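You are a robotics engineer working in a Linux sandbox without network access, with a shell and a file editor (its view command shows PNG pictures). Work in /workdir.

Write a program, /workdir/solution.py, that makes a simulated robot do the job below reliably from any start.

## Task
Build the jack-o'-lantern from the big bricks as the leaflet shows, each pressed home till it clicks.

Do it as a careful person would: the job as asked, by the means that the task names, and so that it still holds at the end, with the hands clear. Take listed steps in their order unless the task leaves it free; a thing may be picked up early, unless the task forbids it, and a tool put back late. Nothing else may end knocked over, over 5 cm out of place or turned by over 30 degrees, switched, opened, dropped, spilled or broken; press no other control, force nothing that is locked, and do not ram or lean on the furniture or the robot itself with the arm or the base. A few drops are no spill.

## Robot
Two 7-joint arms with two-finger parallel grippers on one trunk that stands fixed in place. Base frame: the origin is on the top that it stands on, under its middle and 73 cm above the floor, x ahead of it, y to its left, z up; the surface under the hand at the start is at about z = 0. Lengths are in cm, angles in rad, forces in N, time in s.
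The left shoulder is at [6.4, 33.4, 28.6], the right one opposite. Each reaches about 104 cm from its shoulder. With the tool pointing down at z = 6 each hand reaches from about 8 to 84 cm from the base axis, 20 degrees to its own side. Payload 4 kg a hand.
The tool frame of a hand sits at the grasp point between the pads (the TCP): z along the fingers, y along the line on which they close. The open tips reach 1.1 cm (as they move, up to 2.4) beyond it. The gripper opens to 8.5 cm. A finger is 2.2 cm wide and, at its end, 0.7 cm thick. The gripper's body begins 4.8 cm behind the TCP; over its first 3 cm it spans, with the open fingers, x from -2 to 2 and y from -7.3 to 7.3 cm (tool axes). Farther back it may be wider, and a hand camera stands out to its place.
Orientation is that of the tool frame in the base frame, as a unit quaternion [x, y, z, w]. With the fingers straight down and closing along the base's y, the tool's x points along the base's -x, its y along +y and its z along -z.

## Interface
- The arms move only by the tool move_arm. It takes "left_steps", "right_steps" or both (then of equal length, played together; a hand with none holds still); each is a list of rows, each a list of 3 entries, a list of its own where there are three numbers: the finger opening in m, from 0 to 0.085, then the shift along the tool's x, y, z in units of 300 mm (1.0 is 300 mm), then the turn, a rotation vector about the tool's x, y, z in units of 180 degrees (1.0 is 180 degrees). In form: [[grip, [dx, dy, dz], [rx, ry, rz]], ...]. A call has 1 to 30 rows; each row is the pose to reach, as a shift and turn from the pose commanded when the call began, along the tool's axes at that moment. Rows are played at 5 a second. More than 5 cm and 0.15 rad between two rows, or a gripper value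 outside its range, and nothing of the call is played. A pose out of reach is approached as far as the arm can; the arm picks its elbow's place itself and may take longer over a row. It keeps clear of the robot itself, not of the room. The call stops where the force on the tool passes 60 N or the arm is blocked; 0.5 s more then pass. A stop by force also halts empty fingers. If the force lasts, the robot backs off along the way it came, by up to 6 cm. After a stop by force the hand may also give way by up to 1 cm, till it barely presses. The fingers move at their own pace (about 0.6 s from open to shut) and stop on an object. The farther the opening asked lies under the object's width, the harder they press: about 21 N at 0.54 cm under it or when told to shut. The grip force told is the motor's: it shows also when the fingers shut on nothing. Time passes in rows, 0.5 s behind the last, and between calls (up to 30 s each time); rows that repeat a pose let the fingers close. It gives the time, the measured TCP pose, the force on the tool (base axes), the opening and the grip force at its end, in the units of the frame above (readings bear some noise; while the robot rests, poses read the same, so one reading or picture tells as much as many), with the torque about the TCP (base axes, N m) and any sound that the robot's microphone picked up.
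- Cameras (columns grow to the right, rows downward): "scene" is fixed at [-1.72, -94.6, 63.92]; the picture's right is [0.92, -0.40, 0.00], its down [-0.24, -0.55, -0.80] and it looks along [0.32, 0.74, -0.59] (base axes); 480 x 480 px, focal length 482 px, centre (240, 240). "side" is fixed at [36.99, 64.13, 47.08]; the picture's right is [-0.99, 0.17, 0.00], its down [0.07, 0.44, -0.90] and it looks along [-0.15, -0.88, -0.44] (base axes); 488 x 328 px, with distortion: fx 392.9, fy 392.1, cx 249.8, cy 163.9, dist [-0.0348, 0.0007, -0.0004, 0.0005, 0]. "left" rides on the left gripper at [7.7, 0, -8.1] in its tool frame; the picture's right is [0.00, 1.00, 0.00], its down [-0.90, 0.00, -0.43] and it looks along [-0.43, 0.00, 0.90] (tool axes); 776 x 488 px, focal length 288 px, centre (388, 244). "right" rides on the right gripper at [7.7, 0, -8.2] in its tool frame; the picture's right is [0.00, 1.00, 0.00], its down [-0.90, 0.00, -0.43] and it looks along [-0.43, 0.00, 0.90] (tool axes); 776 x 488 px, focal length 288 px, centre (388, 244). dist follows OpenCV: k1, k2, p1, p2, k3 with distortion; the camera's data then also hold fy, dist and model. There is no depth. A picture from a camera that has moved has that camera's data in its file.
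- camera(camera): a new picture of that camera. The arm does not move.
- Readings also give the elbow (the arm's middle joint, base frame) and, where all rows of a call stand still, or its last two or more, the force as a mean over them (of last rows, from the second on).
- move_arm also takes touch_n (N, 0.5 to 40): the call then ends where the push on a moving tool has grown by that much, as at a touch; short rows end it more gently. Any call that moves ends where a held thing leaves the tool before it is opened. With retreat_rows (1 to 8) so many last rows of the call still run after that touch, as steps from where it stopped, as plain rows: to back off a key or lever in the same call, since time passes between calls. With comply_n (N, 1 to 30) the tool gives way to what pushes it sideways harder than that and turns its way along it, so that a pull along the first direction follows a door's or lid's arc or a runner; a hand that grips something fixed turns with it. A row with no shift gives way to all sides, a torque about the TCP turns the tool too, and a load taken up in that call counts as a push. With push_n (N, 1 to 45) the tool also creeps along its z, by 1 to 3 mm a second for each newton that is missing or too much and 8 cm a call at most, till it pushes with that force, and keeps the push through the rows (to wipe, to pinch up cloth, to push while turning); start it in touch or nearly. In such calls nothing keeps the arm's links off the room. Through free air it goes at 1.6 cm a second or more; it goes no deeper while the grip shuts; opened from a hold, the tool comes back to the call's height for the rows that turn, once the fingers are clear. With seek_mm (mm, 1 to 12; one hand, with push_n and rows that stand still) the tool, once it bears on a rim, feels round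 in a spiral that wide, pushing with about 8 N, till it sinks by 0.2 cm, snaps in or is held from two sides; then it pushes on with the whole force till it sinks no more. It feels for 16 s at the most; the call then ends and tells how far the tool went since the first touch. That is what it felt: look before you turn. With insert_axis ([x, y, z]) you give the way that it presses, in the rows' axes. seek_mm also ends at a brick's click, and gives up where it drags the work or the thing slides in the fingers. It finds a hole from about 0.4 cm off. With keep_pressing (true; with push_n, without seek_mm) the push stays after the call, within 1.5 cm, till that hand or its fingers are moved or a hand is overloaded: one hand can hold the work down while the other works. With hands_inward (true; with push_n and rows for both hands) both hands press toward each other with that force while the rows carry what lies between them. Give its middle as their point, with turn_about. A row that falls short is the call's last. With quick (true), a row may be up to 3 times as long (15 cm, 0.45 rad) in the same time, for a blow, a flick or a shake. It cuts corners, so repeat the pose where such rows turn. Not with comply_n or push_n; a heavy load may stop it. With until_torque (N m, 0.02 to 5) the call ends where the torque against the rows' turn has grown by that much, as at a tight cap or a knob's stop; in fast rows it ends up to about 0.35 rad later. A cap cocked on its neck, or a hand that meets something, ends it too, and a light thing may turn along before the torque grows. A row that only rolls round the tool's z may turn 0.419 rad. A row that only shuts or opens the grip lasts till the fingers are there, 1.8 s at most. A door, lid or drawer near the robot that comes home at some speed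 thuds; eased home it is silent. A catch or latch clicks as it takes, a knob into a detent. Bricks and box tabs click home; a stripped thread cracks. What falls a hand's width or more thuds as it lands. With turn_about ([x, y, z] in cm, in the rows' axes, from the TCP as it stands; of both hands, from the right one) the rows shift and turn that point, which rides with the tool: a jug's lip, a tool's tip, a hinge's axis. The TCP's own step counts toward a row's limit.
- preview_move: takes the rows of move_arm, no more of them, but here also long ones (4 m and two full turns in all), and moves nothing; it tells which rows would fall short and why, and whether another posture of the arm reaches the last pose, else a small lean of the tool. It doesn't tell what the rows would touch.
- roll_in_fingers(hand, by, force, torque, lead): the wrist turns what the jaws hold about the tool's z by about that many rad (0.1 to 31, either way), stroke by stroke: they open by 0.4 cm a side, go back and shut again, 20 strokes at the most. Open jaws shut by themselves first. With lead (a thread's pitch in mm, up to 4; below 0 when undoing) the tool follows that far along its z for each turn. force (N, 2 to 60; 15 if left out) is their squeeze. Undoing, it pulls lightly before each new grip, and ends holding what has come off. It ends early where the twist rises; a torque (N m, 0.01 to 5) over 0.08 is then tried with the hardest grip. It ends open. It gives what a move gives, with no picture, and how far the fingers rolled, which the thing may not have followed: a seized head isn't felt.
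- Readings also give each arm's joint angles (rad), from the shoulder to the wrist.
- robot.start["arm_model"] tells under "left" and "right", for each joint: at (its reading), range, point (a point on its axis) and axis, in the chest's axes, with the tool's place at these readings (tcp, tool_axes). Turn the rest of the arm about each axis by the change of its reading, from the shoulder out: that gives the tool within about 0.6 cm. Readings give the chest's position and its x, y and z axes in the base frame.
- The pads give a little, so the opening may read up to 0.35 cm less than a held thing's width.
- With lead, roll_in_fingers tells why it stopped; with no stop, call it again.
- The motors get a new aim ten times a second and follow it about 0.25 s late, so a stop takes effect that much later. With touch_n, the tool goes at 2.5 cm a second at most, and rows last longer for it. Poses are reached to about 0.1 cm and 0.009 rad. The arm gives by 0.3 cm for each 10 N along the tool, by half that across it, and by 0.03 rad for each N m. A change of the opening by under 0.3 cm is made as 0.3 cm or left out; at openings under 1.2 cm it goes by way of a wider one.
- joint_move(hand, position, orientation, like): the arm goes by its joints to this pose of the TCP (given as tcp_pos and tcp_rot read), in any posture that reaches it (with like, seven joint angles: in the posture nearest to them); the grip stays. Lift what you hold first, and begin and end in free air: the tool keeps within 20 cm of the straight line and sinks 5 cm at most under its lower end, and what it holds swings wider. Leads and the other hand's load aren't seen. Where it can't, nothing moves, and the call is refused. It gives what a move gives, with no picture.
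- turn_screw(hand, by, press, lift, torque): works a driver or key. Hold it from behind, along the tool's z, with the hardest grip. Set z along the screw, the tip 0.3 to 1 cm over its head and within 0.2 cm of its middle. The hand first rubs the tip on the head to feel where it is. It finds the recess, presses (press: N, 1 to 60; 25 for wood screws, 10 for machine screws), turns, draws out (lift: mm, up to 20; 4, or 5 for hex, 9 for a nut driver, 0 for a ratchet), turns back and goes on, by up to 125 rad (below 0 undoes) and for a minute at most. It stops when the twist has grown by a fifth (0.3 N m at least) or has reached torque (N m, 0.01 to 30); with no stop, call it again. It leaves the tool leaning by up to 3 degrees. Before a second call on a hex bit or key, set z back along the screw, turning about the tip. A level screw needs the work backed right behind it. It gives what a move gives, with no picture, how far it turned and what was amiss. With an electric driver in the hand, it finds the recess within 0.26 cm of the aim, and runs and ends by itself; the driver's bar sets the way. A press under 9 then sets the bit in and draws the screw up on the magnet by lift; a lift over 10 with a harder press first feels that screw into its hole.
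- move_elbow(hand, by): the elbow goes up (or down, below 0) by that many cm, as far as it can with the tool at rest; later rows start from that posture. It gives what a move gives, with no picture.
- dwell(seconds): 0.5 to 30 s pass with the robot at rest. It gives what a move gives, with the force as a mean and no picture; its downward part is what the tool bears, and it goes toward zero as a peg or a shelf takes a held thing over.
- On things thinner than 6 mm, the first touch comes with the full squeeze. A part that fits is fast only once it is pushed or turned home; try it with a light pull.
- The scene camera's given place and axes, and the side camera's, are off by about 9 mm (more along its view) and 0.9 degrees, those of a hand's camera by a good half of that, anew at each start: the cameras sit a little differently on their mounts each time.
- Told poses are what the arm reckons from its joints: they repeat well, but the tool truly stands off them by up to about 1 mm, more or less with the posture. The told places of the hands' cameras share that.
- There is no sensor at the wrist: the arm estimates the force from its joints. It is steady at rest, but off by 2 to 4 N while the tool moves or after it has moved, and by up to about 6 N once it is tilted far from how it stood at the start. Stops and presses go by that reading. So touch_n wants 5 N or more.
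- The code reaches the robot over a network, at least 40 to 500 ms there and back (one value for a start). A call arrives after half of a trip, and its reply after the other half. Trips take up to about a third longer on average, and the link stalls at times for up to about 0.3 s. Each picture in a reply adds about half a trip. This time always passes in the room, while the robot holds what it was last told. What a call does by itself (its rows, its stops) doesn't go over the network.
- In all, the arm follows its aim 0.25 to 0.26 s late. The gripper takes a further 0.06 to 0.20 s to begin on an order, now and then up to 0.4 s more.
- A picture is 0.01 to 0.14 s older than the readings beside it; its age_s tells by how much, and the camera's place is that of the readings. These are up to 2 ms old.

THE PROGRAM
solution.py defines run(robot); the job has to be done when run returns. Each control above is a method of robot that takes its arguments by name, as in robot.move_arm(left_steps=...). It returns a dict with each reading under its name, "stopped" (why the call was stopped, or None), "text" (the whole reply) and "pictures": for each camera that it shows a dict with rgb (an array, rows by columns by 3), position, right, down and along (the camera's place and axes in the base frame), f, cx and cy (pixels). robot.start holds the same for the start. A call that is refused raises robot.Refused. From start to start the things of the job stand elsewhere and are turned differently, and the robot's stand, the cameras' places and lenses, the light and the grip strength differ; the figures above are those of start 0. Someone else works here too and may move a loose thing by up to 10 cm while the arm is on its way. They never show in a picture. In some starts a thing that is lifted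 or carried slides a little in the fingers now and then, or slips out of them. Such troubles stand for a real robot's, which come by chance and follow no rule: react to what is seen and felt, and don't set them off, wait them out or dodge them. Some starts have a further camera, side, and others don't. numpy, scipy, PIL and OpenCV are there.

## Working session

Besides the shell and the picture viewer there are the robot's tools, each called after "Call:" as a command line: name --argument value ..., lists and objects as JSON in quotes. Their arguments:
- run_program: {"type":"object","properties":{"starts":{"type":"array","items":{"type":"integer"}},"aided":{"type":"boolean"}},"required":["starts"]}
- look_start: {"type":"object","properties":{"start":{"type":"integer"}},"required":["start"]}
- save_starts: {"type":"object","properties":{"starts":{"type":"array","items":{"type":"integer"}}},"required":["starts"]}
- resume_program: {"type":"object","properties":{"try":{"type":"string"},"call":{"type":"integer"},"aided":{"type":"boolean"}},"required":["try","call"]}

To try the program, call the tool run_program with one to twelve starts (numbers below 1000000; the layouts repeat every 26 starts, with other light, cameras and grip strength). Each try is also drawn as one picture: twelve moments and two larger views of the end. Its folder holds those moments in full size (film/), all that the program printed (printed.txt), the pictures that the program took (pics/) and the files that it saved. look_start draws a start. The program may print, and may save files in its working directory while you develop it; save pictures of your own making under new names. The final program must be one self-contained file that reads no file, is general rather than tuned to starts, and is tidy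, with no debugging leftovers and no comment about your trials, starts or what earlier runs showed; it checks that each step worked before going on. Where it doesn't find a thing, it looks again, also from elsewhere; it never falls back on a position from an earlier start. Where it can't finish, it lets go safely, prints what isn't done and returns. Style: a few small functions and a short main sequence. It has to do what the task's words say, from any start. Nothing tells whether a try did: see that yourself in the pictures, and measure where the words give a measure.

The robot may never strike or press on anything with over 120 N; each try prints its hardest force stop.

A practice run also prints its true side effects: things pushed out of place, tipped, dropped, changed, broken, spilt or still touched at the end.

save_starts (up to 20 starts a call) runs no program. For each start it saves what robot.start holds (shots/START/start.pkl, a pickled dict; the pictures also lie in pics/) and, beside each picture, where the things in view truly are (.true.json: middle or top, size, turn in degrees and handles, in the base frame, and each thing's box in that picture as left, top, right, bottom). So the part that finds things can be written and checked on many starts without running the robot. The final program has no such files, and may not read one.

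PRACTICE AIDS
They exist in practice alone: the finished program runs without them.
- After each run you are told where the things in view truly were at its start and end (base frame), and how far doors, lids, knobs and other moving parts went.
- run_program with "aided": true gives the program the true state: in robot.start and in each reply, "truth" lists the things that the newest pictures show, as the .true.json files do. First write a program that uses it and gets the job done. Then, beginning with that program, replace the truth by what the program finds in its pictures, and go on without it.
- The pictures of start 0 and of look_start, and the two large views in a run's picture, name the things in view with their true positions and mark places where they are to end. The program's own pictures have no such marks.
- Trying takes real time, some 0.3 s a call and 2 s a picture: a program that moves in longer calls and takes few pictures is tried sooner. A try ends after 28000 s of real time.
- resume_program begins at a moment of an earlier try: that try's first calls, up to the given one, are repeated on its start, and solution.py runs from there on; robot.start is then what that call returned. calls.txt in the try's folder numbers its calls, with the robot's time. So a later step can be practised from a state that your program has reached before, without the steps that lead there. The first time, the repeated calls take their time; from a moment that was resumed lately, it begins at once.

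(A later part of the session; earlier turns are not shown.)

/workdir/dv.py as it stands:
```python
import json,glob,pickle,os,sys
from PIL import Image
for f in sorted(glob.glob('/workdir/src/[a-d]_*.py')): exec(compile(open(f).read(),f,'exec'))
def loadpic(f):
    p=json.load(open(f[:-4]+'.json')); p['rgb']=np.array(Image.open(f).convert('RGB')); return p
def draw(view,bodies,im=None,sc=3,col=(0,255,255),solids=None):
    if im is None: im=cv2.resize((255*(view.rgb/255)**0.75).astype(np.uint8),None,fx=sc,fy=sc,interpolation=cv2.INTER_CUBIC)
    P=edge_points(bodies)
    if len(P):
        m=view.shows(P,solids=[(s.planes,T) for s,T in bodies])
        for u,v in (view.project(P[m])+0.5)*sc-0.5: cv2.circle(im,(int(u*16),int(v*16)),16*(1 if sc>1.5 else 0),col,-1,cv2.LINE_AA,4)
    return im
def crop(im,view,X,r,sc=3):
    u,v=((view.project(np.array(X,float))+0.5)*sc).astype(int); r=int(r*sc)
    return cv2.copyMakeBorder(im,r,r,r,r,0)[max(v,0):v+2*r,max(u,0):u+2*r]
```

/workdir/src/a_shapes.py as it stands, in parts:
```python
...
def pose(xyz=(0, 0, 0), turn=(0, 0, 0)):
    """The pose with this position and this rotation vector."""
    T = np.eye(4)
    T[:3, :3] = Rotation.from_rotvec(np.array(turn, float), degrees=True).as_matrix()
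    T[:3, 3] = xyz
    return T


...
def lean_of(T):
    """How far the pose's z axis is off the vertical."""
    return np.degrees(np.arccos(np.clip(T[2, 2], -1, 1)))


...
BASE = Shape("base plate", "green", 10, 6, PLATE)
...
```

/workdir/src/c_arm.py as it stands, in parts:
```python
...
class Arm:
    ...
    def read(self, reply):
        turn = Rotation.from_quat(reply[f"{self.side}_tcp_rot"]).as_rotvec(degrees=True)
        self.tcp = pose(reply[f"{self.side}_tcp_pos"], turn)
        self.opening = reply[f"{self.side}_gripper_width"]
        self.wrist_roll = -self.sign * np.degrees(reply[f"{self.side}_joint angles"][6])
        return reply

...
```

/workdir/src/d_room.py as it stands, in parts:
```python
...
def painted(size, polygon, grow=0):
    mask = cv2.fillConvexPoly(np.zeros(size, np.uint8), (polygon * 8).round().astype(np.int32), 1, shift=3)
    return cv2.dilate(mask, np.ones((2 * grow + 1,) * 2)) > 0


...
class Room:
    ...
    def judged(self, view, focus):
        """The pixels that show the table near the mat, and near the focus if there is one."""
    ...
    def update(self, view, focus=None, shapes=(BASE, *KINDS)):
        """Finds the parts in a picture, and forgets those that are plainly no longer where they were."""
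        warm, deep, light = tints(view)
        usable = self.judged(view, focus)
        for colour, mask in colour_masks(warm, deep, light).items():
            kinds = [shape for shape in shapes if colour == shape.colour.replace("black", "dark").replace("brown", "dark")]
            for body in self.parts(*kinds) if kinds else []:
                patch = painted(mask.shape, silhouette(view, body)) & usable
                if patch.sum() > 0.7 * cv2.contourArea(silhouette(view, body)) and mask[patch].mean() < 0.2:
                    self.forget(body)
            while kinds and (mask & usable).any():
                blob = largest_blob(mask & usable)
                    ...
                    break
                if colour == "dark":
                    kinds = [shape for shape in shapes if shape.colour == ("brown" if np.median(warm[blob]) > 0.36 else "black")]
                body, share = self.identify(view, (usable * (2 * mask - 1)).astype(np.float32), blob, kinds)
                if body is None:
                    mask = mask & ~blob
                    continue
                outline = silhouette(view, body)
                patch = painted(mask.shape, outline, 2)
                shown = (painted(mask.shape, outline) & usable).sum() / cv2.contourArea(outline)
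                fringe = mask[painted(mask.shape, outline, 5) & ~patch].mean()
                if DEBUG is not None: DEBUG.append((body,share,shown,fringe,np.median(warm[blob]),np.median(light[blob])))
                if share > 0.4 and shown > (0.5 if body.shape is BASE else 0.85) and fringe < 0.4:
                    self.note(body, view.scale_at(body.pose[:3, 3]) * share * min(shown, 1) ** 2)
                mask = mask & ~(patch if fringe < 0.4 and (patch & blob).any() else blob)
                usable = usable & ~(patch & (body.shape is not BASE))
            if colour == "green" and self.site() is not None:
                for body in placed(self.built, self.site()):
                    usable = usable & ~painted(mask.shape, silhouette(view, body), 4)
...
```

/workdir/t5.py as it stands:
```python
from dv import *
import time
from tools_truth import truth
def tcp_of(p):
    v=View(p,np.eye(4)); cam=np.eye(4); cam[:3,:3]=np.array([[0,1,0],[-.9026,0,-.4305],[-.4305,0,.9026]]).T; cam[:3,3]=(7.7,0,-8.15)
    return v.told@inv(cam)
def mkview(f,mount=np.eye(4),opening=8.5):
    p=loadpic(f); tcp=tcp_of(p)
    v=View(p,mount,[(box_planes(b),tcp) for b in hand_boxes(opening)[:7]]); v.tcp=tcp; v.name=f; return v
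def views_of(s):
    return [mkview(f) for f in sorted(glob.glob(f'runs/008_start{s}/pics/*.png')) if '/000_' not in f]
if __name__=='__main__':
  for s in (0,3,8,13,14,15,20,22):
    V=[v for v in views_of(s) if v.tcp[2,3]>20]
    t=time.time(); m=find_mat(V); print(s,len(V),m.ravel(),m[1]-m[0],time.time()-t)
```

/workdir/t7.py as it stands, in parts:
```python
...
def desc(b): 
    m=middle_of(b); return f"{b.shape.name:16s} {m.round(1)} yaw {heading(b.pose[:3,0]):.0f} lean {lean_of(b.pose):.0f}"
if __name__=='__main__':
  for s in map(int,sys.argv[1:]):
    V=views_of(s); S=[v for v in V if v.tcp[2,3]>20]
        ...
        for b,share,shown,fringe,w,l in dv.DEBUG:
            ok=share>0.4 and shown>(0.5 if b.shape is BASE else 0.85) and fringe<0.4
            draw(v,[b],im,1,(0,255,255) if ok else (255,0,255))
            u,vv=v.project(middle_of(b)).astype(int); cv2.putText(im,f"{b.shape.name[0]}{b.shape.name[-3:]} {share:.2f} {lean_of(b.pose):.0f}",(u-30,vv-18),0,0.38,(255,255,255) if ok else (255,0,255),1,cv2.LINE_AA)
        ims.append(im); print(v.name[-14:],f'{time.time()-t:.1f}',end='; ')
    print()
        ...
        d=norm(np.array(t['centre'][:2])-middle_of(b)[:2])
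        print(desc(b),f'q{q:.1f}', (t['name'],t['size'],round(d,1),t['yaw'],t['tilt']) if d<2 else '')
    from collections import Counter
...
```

View /workdir/tmp/det14.png

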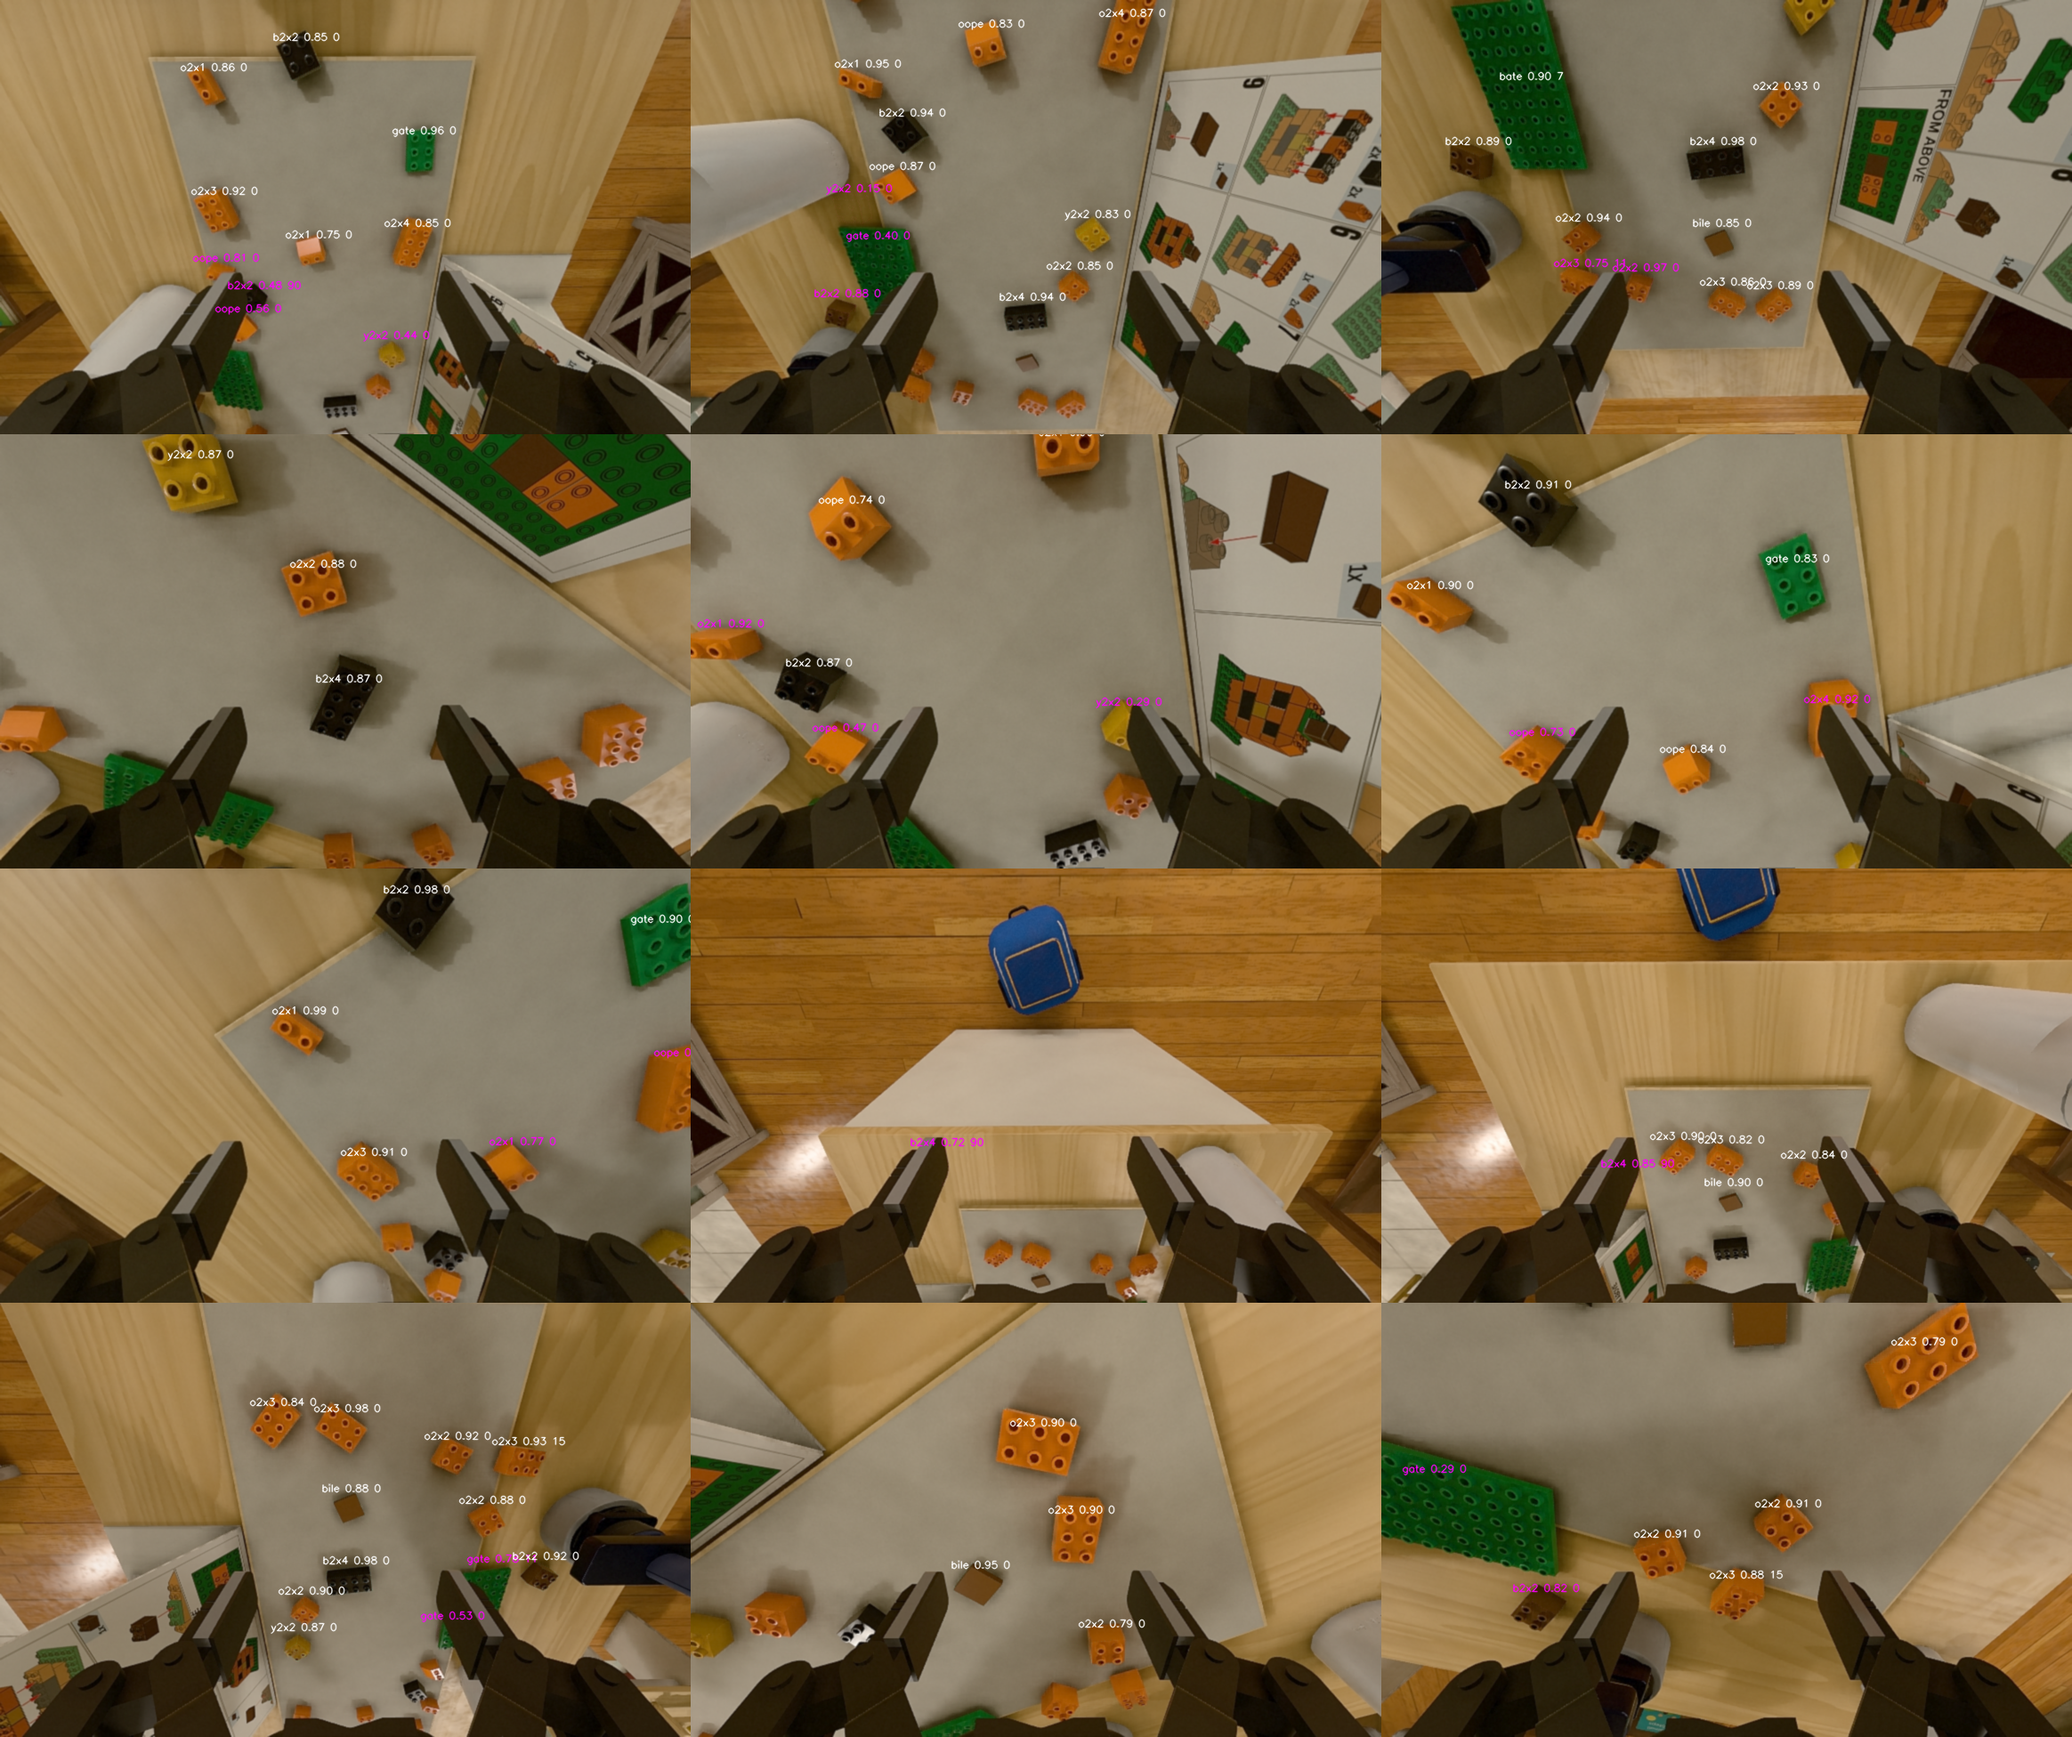

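```bash
cd /workdir && python - <<'E'
s=open('/workdir/src/d_room.py').read()
s=s.replace('''                patch = painted(mask.shape, outline, 2)
                shown = (painted(mask.shape, outline) & usable).sum() / cv2.contourArea(outline)
                fringe = mask[painted(mask.shape, outline, 5) & ~patch].mean()
''','''                wider = outline + 0.35 * (outline - outline.mean(0))
                patch, surround = painted(mask.shape, outline, 2), painted(mask.shape, wider)
                shown = (surround & seen).sum() / cv2.contourArea(wider)
                fringe = (mask & surround & ~patch).sum() / (1 + (surround & ~patch).sum())
''').replace("usable = self.judged(view, focus)","usable = seen = self.judged(view, focus)").replace("share > 0.4 and shown > (0.5 if body.shape is BASE else 0.85)","share > 0.55 and shown > (0.5 if body.shape is BASE else 0.92)").replace("min(shown, 1) ** 2","min(shown, 1) ** 4")
open('/workdir/src/d_room.py','w').write(s)
s=open('t7.py').read()
s=s.replace("share>0.4 and shown>(0.5 if b.shape is BASE else 0.85)","share>0.55 and shown>(0.5 if b.shape is BASE else 0.92)")
s=s.replace("        print(desc(b),f'q{q:.1f}',","        if lean_of(b.pose)>2 or (d<2 and t['tilt']>2) or b.pose[2,3]<0.5: print(desc(b),f'q{q:.1f}',")
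s=s.replace("            draw(v,[b]","            if ok: ALL.append((s,v.name[-14:],b.shape.name,share,shown,fringe,w,l))\n            draw(v,[b]").replace("if __name__","ALL=[]\nif __name__").replace("; print(v.name[-14:],f'{time.time()-t:.1f}',end='; ')","")
s+='''
  for c in('black','brown'): print(c,np.percentile([a[6] for a in ALL if c in a[2]],[0,5,50,95,100]).round(2),np.percentile([a[7] for a in ALL if c in a[2]],[0,5,50,95,100]).round(2))
  print([(a[0],a[1],a[2],round(a[3],2),round(a[5],2)) for a in ALL if a[3]<0.7 or a[5]>0.15])
'''
open('t7.py','w').write(s)
E
(python t7.py 0 3 8 13 > tmp/o1.txt 2>&1 &  python t7.py 14 15 20 22 > tmp/o2.txt 2>&1; wait); cat tmp/o1.txt tmp/o2.txt | sed 's/np.float64//g'
```

```text
== 0 [ 18.125 -69.375  51.125  21.625]

brown 2x2        [ 18.5 -42.3   1.4] yaw 71 lean 8 q9.0 
green 2x3 plate  [16.   8.7  0.8] yaw 154 lean 13 q8.0 
orange 2x1       [17.7 -2.9  1. ] yaw 136 lean 0 q6.7 ('orange one-by-two brick', [3.2, 1.6, 2.3], (1.3), 46.0, 0)
orange 2x1       [17.5 -1.5  1. ] yaw 136 lean 0 q7.6 ('orange one-by-two brick', [3.2, 1.6, 2.3], (0.7), 46.0, 0)
yellow 2x2       [35.5 34.7  1.4] yaw 89 lean 180 q5.0 
diff Counter({'yellow 2x2': 1, 'orange 2x1': 1}) Counter()
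== 3 [ 14.125 -71.625  46.625  16.625]

black 2x2        [12.6  3.8  1.4] yaw 40 lean 18 q6.5 ('black two-by-two brick', [3.2, 3.2, 2.3], (0.7), -140.0, 17)
orange 2x1       [14.2 12.   1.1] yaw 154 lean 107 q7.2 ('orange one-by-two brick', [3.2, 1.6, 2.3], (0.3), 51.0, 0)
diff Counter({'orange 2x1': 1, 'green 2x3 plate': 1}) Counter({'orange 2x2': 1, 'black 2x2': 1, 'orange slope': 1, 'brown 2x2': 1})
== 8 [ 18.625 -49.625  51.625  41.875]

brown 2x2        [13.3 -9.5  1. ] yaw 50 lean 0 q10.7 
orange 2x1       [16.8 26.3  1. ] yaw 2 lean 0 q4.6 ('orange one-by-two brick', [3.2, 1.6, 2.3], (0.3), -84.0, 90)
diff Counter() Counter()
== 13 [ 13.375 -44.125  46.625  47.875]

brown 2x2        [12.3  3.7  1.1] yaw -2 lean 19 q9.5 
orange 2x1       [11.4 43.5  1.3] yaw 99 lean 22 q8.8 ('orange one-by-two brick', [3.2, 1.6, 2.3], (0.6), 10.0, 23)
orange 2x1       [11.8 12.7  0.8] yaw 76 lean 90 q7.3 ('orange one-by-two brick', [3.2, 1.6, 2.3], (1.1), -73.0, 90)
diff Counter({'orange 2x1': 1}) Counter({'orange 2x2': 1})
black [0.12 0.13 0.18 0.28 0.29] [-2.43 -2.4  -2.17 -1.89 -1.86]
brown [0.43 0.46 0.49 0.51 0.51] [-1.37 -1.37 -1.21 -0.92 -0.9 ]
[(0, 's/009_left.png', 'yellow 2x2', (0.68), (0.21)), (0, 's/011_left.png', 'orange slope', (0.67), (0.0)), (0, 's/014_left.png', 'green 2x3 plate', (0.63), (0.0)), (0, 's/014_left.png', 'orange slope', (0.66), (0.0)), (0, 's/014_left.png', 'orange 2x3', (0.68), (0.0)), (0, 's/018_left.png', 'orange 2x1', (0.69), (0.0)), (0, 's/023_left.png', 'green 2x3 plate', (0.64), (0.0)), (0, 's/023_left.png', 'orange slope', (0.56), (0.0)), (0, 's/023_left.png', 'black 2x2', (0.58), (0.02)), (0, '/028_right.png', 'orange slope', (0.67), (0.0)), (0, '/028_right.png', 'yellow 2x2', (0.65), (0.0)), (0, '/033_right.png', 'orange 2x2', (0.59), (0.23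)), (0, '/037_right.png', 'brown tile', (0.6), (0.0)), (0, '/042_right.png', 'yellow 2x2', (0.69), (0.0)), (0, '/042_right.png', 'brown 2x2', (0.6), (0.0)), (0, '/047_right.png', 'black 2x4', (0.6), (0.03)), (0, '/047_right.png', 'black 2x2', (0.63), (0.02)), (0, '/052_right.png', 'brown tile', (0.56), (0.16)), (3, 's/015_left.png', 'green 2x3 plate', (0.58), (0.0)), (3, 's/015_left.png', 'orange 2x4', (0.66), (0.0)), (3, 's/015_left.png', 'orange slope', (0.65), (0.0)), (3, 's/015_left.png', 'orange slope', (0.57), (0.15)), (3, 's/015_left.png', 'black 2x4', (0.57), (0.0)), (3, 's/024_left.png', 'orange 2x1', (0.58), (0.0)), (3, '/029_right.png', 'base plate', (0.67), (0.0)), (3, '/031_right.png', 'base plate', (0.6), (0.0)), (3, '/038_right.png', 'brown tile', (0.56), (0.0)), (3, '/043_right.png', 'orange 2x2', (0.61), (0.0)), (3, '/043_right.png', 'yellow 2x2', (0.67), (0.0)), (3, '/049_right.png', 'green 2x3 plate', (0.61), (0.0)), (3, '/054_right.png', 'green 2x3 plate', (0.65), (0.06)), (8, 's/013_left.png', 'orange 2x1', (0.55), (0.0)), (8, 's/016_left.png', 'orange 2x2', (0.69), (0.0)), (8, 's/016_left.png', 'yellow 2x2', (0.68), (0.0)), (8, '/035_right.png', 'orange 2x3', (0.68), (0.0)), (8, '/035_right.png', 'orange 2x3', (0.68), (0.08)), (8, '/035_right.png', 'orange slope', (0.67), (0.0)), (8, '/035_right.png', 'orange 2x2', (0.65), (0.0)), (8, '/035_right.png', 'brown tile', (0.59), (0.0)), (8, '/037_right.png', 'base plate', (0.63), (0.0)), (8, '/037_right.png', 'orange 2x3', (0.7), (0.0)), (8, '/037_right.png', 'yellow 2x2', (0.64), (0.0)), (8, '/040_right.png', 'base plate', (0.56), (0.0)), (8, '/040_right.png', 'orange 2x3', (0.64), (0.0)), (8, '/040_right.png', 'orange 2x1', (0.69), (0.0)), (8, '/040_right.png', 'black 2x4', (0.6), (0.0)), (8, '/044_right.png',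 'orange 2x3', (0.65), (0.0)), (8, '/044_right.png', 'orange slope', (0.62), (0.0)), (8, '/044_right.png', 'orange 2x2', (0.64), (0.0)), (8, '/044_right.png', 'brown tile', (0.63), (0.0)), (8, '/049_right.png', 'yellow 2x2', (0.64), (0.0)), (8, '/054_right.png', 'orange 2x1', (0.55), (0.0)), (8, '/054_right.png', 'brown tile', (0.64), (0.18)), (13, 's/010_left.png', 'green 2x3 plate', (0.7), (0.0)), (13, 's/010_left.png', 'orange 2x4', (0.7), (0.0)), (13, 's/010_left.png', 'orange slope', (0.56), (0.0)), (13, 's/012_left.png', 'orange 2x4', (0.68), (0.0)), (13, 's/012_left.png', 'orange slope', (0.69), (0.0)), (13, 's/012_left.png', 'black 2x2', (0.69), (0.0)), (13, 's/019_left.png', 'orange 2x2', (0.69), (0.0)), (13, 's/019_left.png', 'black 2x4', (0.55), (0.0)), (13, 's/024_left.png', 'green 2x3 plate', (0.6), (0.0)), (13, 's/024_left.png', 'orange slope', (0.61), (0.0)), (13, 's/024_left.png', 'orange 2x1', (0.63), (0.01)), (13, 's/029_left.png', 'orange 2x1', (0.63), (0.0)), (13, '/034_right.png', 'orange 2x3', (0.67), (0.0)), (13, '/034_right.png', 'orange slope', (0.65), (0.01)), (13, '/037_right.png', 'orange 2x3', (0.58), (0.0)), (13, '/037_right.png', 'orange 2x3', (0.67), (0.0)), (13, '/037_right.png', 'orange 2x3', (0.61), (0.0)), (13, '/039_right.png', 'base plate', (0.61), (0.0)), (13, '/039_right.png', 'yellow 2x2', (0.57), (0.0)), (13, '/039_right.png', 'brown 2x2', (0.62), (0.02)), (13, '/043_right.png', 'orange 2x3', (0.64), (0.0)), (13, '/043_right.png', 'orange 2x2', (0.59), (0.0)), (13, '/043_right.png', 'brown tile', (0.58), (0.0)), (13, '/048_right.png', 'orange 2x2', (0.69), (0.0)), (13, '/048_right.png', 'yellow 2x2', (0.64), (0.0)), (13, '/053_right.png', 'orange slope', (0.62), (0.08))]
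== 14 [ 12.625 -24.375  46.375  66.875]

base plate       [11.2 15.7  1.2] yaw -89 lean 7 q5.5 ('green base plate', [16.0, 9.6, 1.1], (0.7), -88.0, 8)
brown 2x2        [1.8 8.6 1. ] yaw 64 lean 0 q7.9 
orange 2x3       [11.6 -9.   1.3] yaw 171 lean 15 q10.1 ('orange two-by-three brick', [4.8, 3.2, 2.3], (0.1), 171.0, 15)
diff Counter() Counter()
== 15 [ 18.875 -39.625  51.875  51.875]

black 2x2        [17.1 22.   1.6] yaw 39 lean 18 q7.0 ('black two-by-two brick', [3.2, 3.2, 2.3], (0.5), -139.0, 16)
orange 2x1       [17.1 34.6  1.4] yaw 87 lean 20 q8.6 ('orange one-by-two brick', [3.2, 1.6, 2.3], (0.6), 177.0, 21)
orange 2x1       [18.4 16.   1. ] yaw 80 lean 0 q9.1 ('orange one-by-two brick', [3.2, 1.6, 2.3], (0.3), 172.0, 0)
orange 2x1       [ 17.9 -22.6   1.4] yaw 136 lean 18 q6.6 ('orange two-by-two brick', [3.2, 3.2, 2.3], (1.0), -43.0, 20)
orange 2x3       [21.6 51.1  1.4] yaw 20 lean 1 q14.3 ('orange two-by-three brick', [4.8, 3.2, 2.3], (0.3), 20.0, 0)
orange 2x3       [ 18.9 -28.6   1.2] yaw 89 lean 7 q9.0 ('orange two-by-three brick', [4.8, 3.2, 2.3], (0.2), -90.0, 0)
orange 2x3       [ 18.4 -13.7   1. ] yaw 82 lean 0 q7.7 ('orange two-by-three brick', [4.8, 3.2, 2.3], (0.4), -97.0, 0)
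orange slope     [17.9 39.4  1. ] yaw -161 lean 0 q7.2 ('orange two-by-two sloped brick', [3.2, 3.2, 2.3], (0.4), -160.0, 0)
diff Counter({'orange slope': 1, 'orange 2x1': 1, 'brown tile': 1}) Counter({'orange 2x2': 2, 'brown 2x2': 1})
== 20 [ 18.375 -49.375  51.375  42.625]

base plate       [ 15.5 -17.    0.6] yaw -104 lean 6 q4.4 ('green base plate', [16.0, 9.6, 1.1], (0.4), -104.0, 6)
brown 2x2        [18.  -2.7  1. ] yaw 70 lean 0 q12.4 
green 2x3 plate  [16.7 20.   0.9] yaw 76 lean 20 q10.1 
diff Counter() Counter()
== 22 [ 16.375 -50.625  48.875  41.875]

orange 2x1       [14.3 38.9  0.8] yaw 4 lean 90 q7.1 ('orange one-by-two brick', [3.2, 1.6, 2.3], (0.7), -120.0, 90)
orange 2x3       [ 16.3 -32.4   1. ] yaw 62 lean 0 q8.1 ('orange two-by-three brick', [4.8, 3.2, 2.3], (1.0), -118.0, 0)
diff Counter({'orange slope': 2, 'brown tile': 1}) Counter({'orange 2x2': 1, 'black 2x2': 1, 'orange 2x1': 1, 'green 2x3 plate': 1, 'brown 2x2': 1})
black [0.07 0.1  0.19 0.25 0.27] [-2.51 -2.46 -2.17 -1.95 -1.78]
brown [0.37 0.39 0.49 0.52 0.53] [-1.52 -1.48 -1.24 -0.87 -0.82]
[(15, 's/010_left.png', 'orange slope', (0.69), (0.0)), (15, 's/019_left.png', 'orange slope', (0.68), (0.05)), (15, 's/019_left.png', 'black 2x4', (0.63), (0.0)), (15, 's/024_left.png', 'green 2x3 plate', (0.62), (0.0)), (15, 's/024_left.png', 'black 2x2', (0.6), (0.0)), (15, '/036_right.png', 'base plate', (0.61), (0.0)), (15, '/036_right.png', 'orange 2x1', (0.57), (0.03)), (15, '/036_right.png', 'brown tile', (0.64), (0.02)), (15, '/039_right.png', 'base plate', (0.62), (0.0)), (15, '/042_right.png', 'orange 2x3', (0.65), (0.0)), (15, '/042_right.png', 'orange slope', (0.56), (0.04)), (15, '/042_right.png', 'orange 2x1', (0.7), (0.09)), (15, '/042_right.png', 'brown tile', (0.63), (0.0)), (15, '/053_right.png',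 'brown tile', (0.63), (0.07)), (20, 's/016_left.png', 'orange 2x1', (0.64), (0.0)), (20, '/038_right.png', 'orange slope', (0.7), (0.02)), (20, '/044_right.png', 'orange 2x3', (0.68), (0.0)), (20, '/044_right.png', 'brown tile', (0.62), (0.0)), (20, '/049_right.png', 'orange 2x3', (0.69), (0.0)), (20, '/049_right.png', 'yellow 2x2', (0.56), (0.0)), (20, '/054_right.png', 'black 2x2', (0.66), (0.0)), (22, 's/015_left.png', 'base plate', (0.7), (0.0)), (22, 's/018_left.png', 'black 2x4', (0.65), (0.04)), (22, 's/023_left.png', 'orange slope', (0.62), (0.06)), (22, 's/023_left.png', 'orange slope', (0.69), (0.0)), (22, 's/028_left.png', 'orange 2x4', (0.59), (0.02)), (22, 's/028_left.png', 'black 2x2', (0.6), (0.05)), (22, '/034_right.png', 'orange 2x3', (0.61), (0.0)), (22, '/034_right.png', 'orange 2x3', (0.7), (0.0)), (22, '/034_right.png', 'brown tile', (0.67), (0.0)), (22, '/036_right.png', 'base plate', (0.7), (0.0)), (22, '/039_right.png', 'orange slope', (0.64), (0.03)), (22, '/039_right.png', 'black 2x4', (0.58), (0.0)), (22, '/042_right.png', 'orange 2x3', (0.55), (0.0)), (22, '/042_right.png', 'orange 2x3', (0.57), (0.0)), (22, '/042_right.png', 'orange slope', (0.62), (0.01)), (22, '/042_right.png', 'brown tile', (0.56), (0.0)), (22, '/047_right.png', 'brown tile', (0.59), (0.0)), (22, '/047_right.png', 'brown tile', (0.65), (0.24)), (22, '/052_right.png', 'orange 2x4', (0.56), (0.0)), (22, '/052_right.png', 'brown tile', (0.74), (0.19))]
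```

View /workdir/tmp/det22.png

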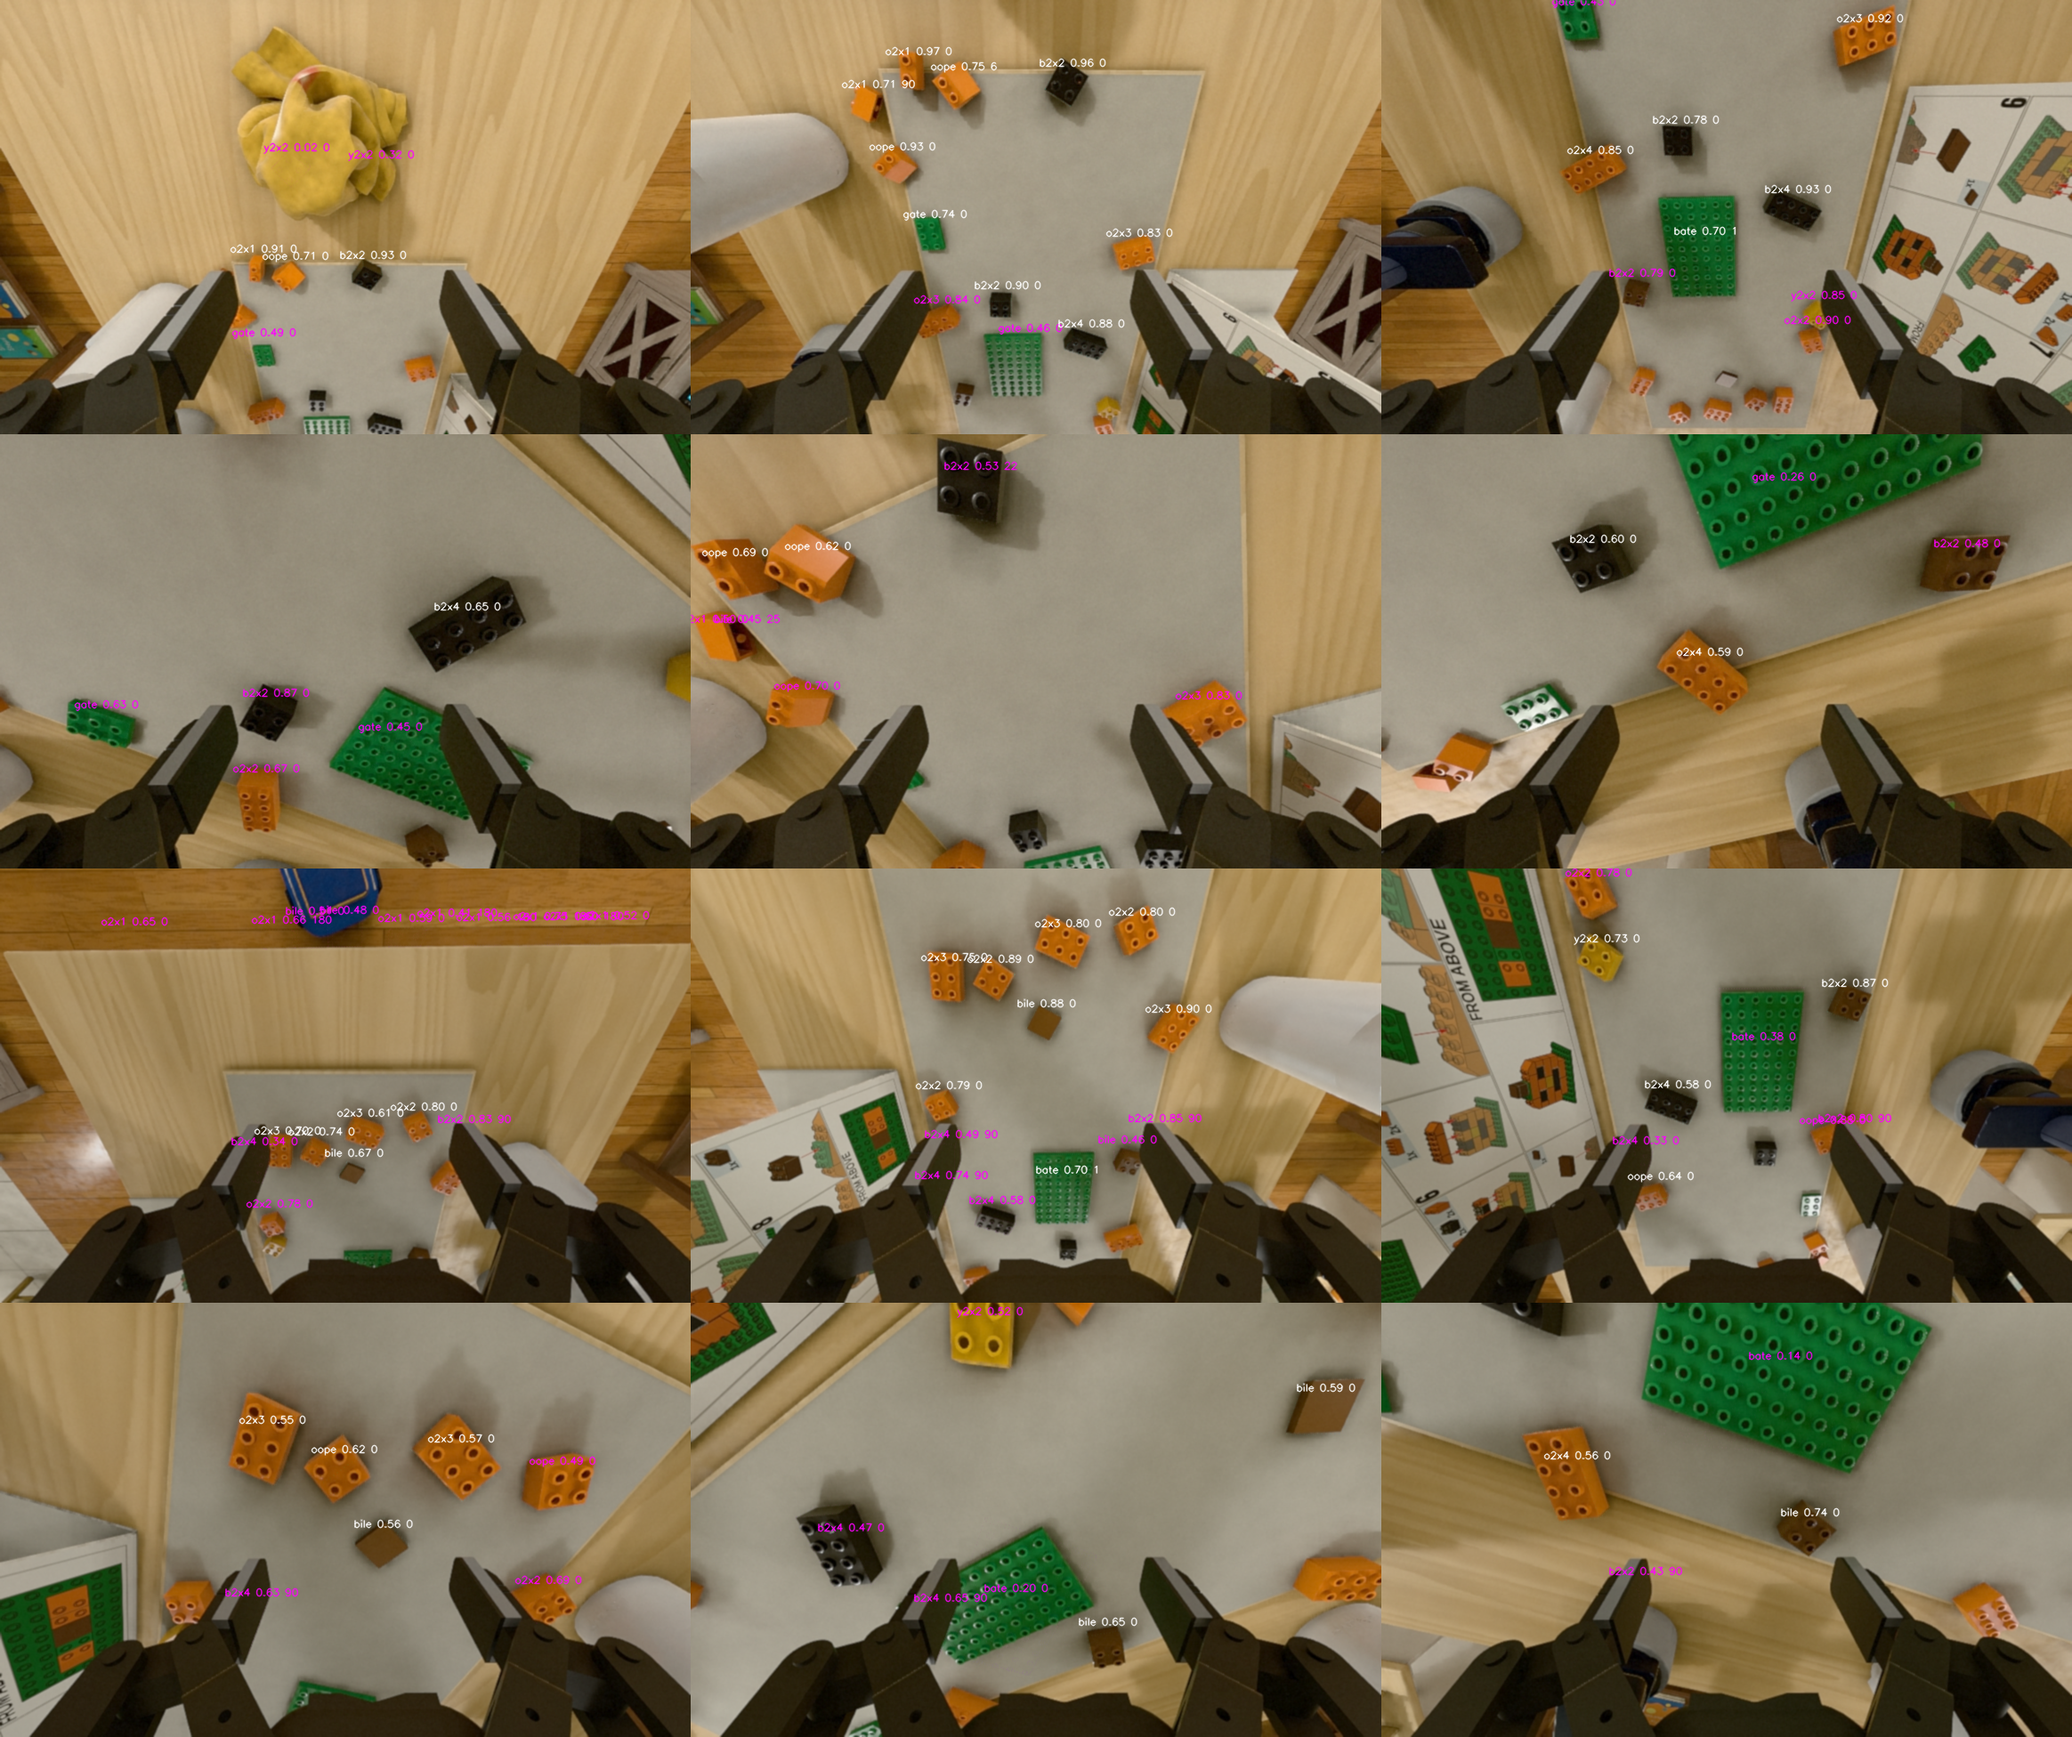

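```bash
cd /workdir && python - <<'E'
from PIL import Image
a=Image.open('runs/008_start22/pics/012_left.png').crop((150,20,330,250)).resize((900,1150),Image.BICUBIC)
b=Image.open('runs/008_start3/pics/034_right.png').crop((440,60,620,290)).resize((900,1150),Image.BICUBIC)
W=Image.new('RGB',(1800,1150)); W.paste(a,(0,0)); W.paste(b,(900,0)); W.save('tmp/a.png')
E
```

```text
(no output)
```

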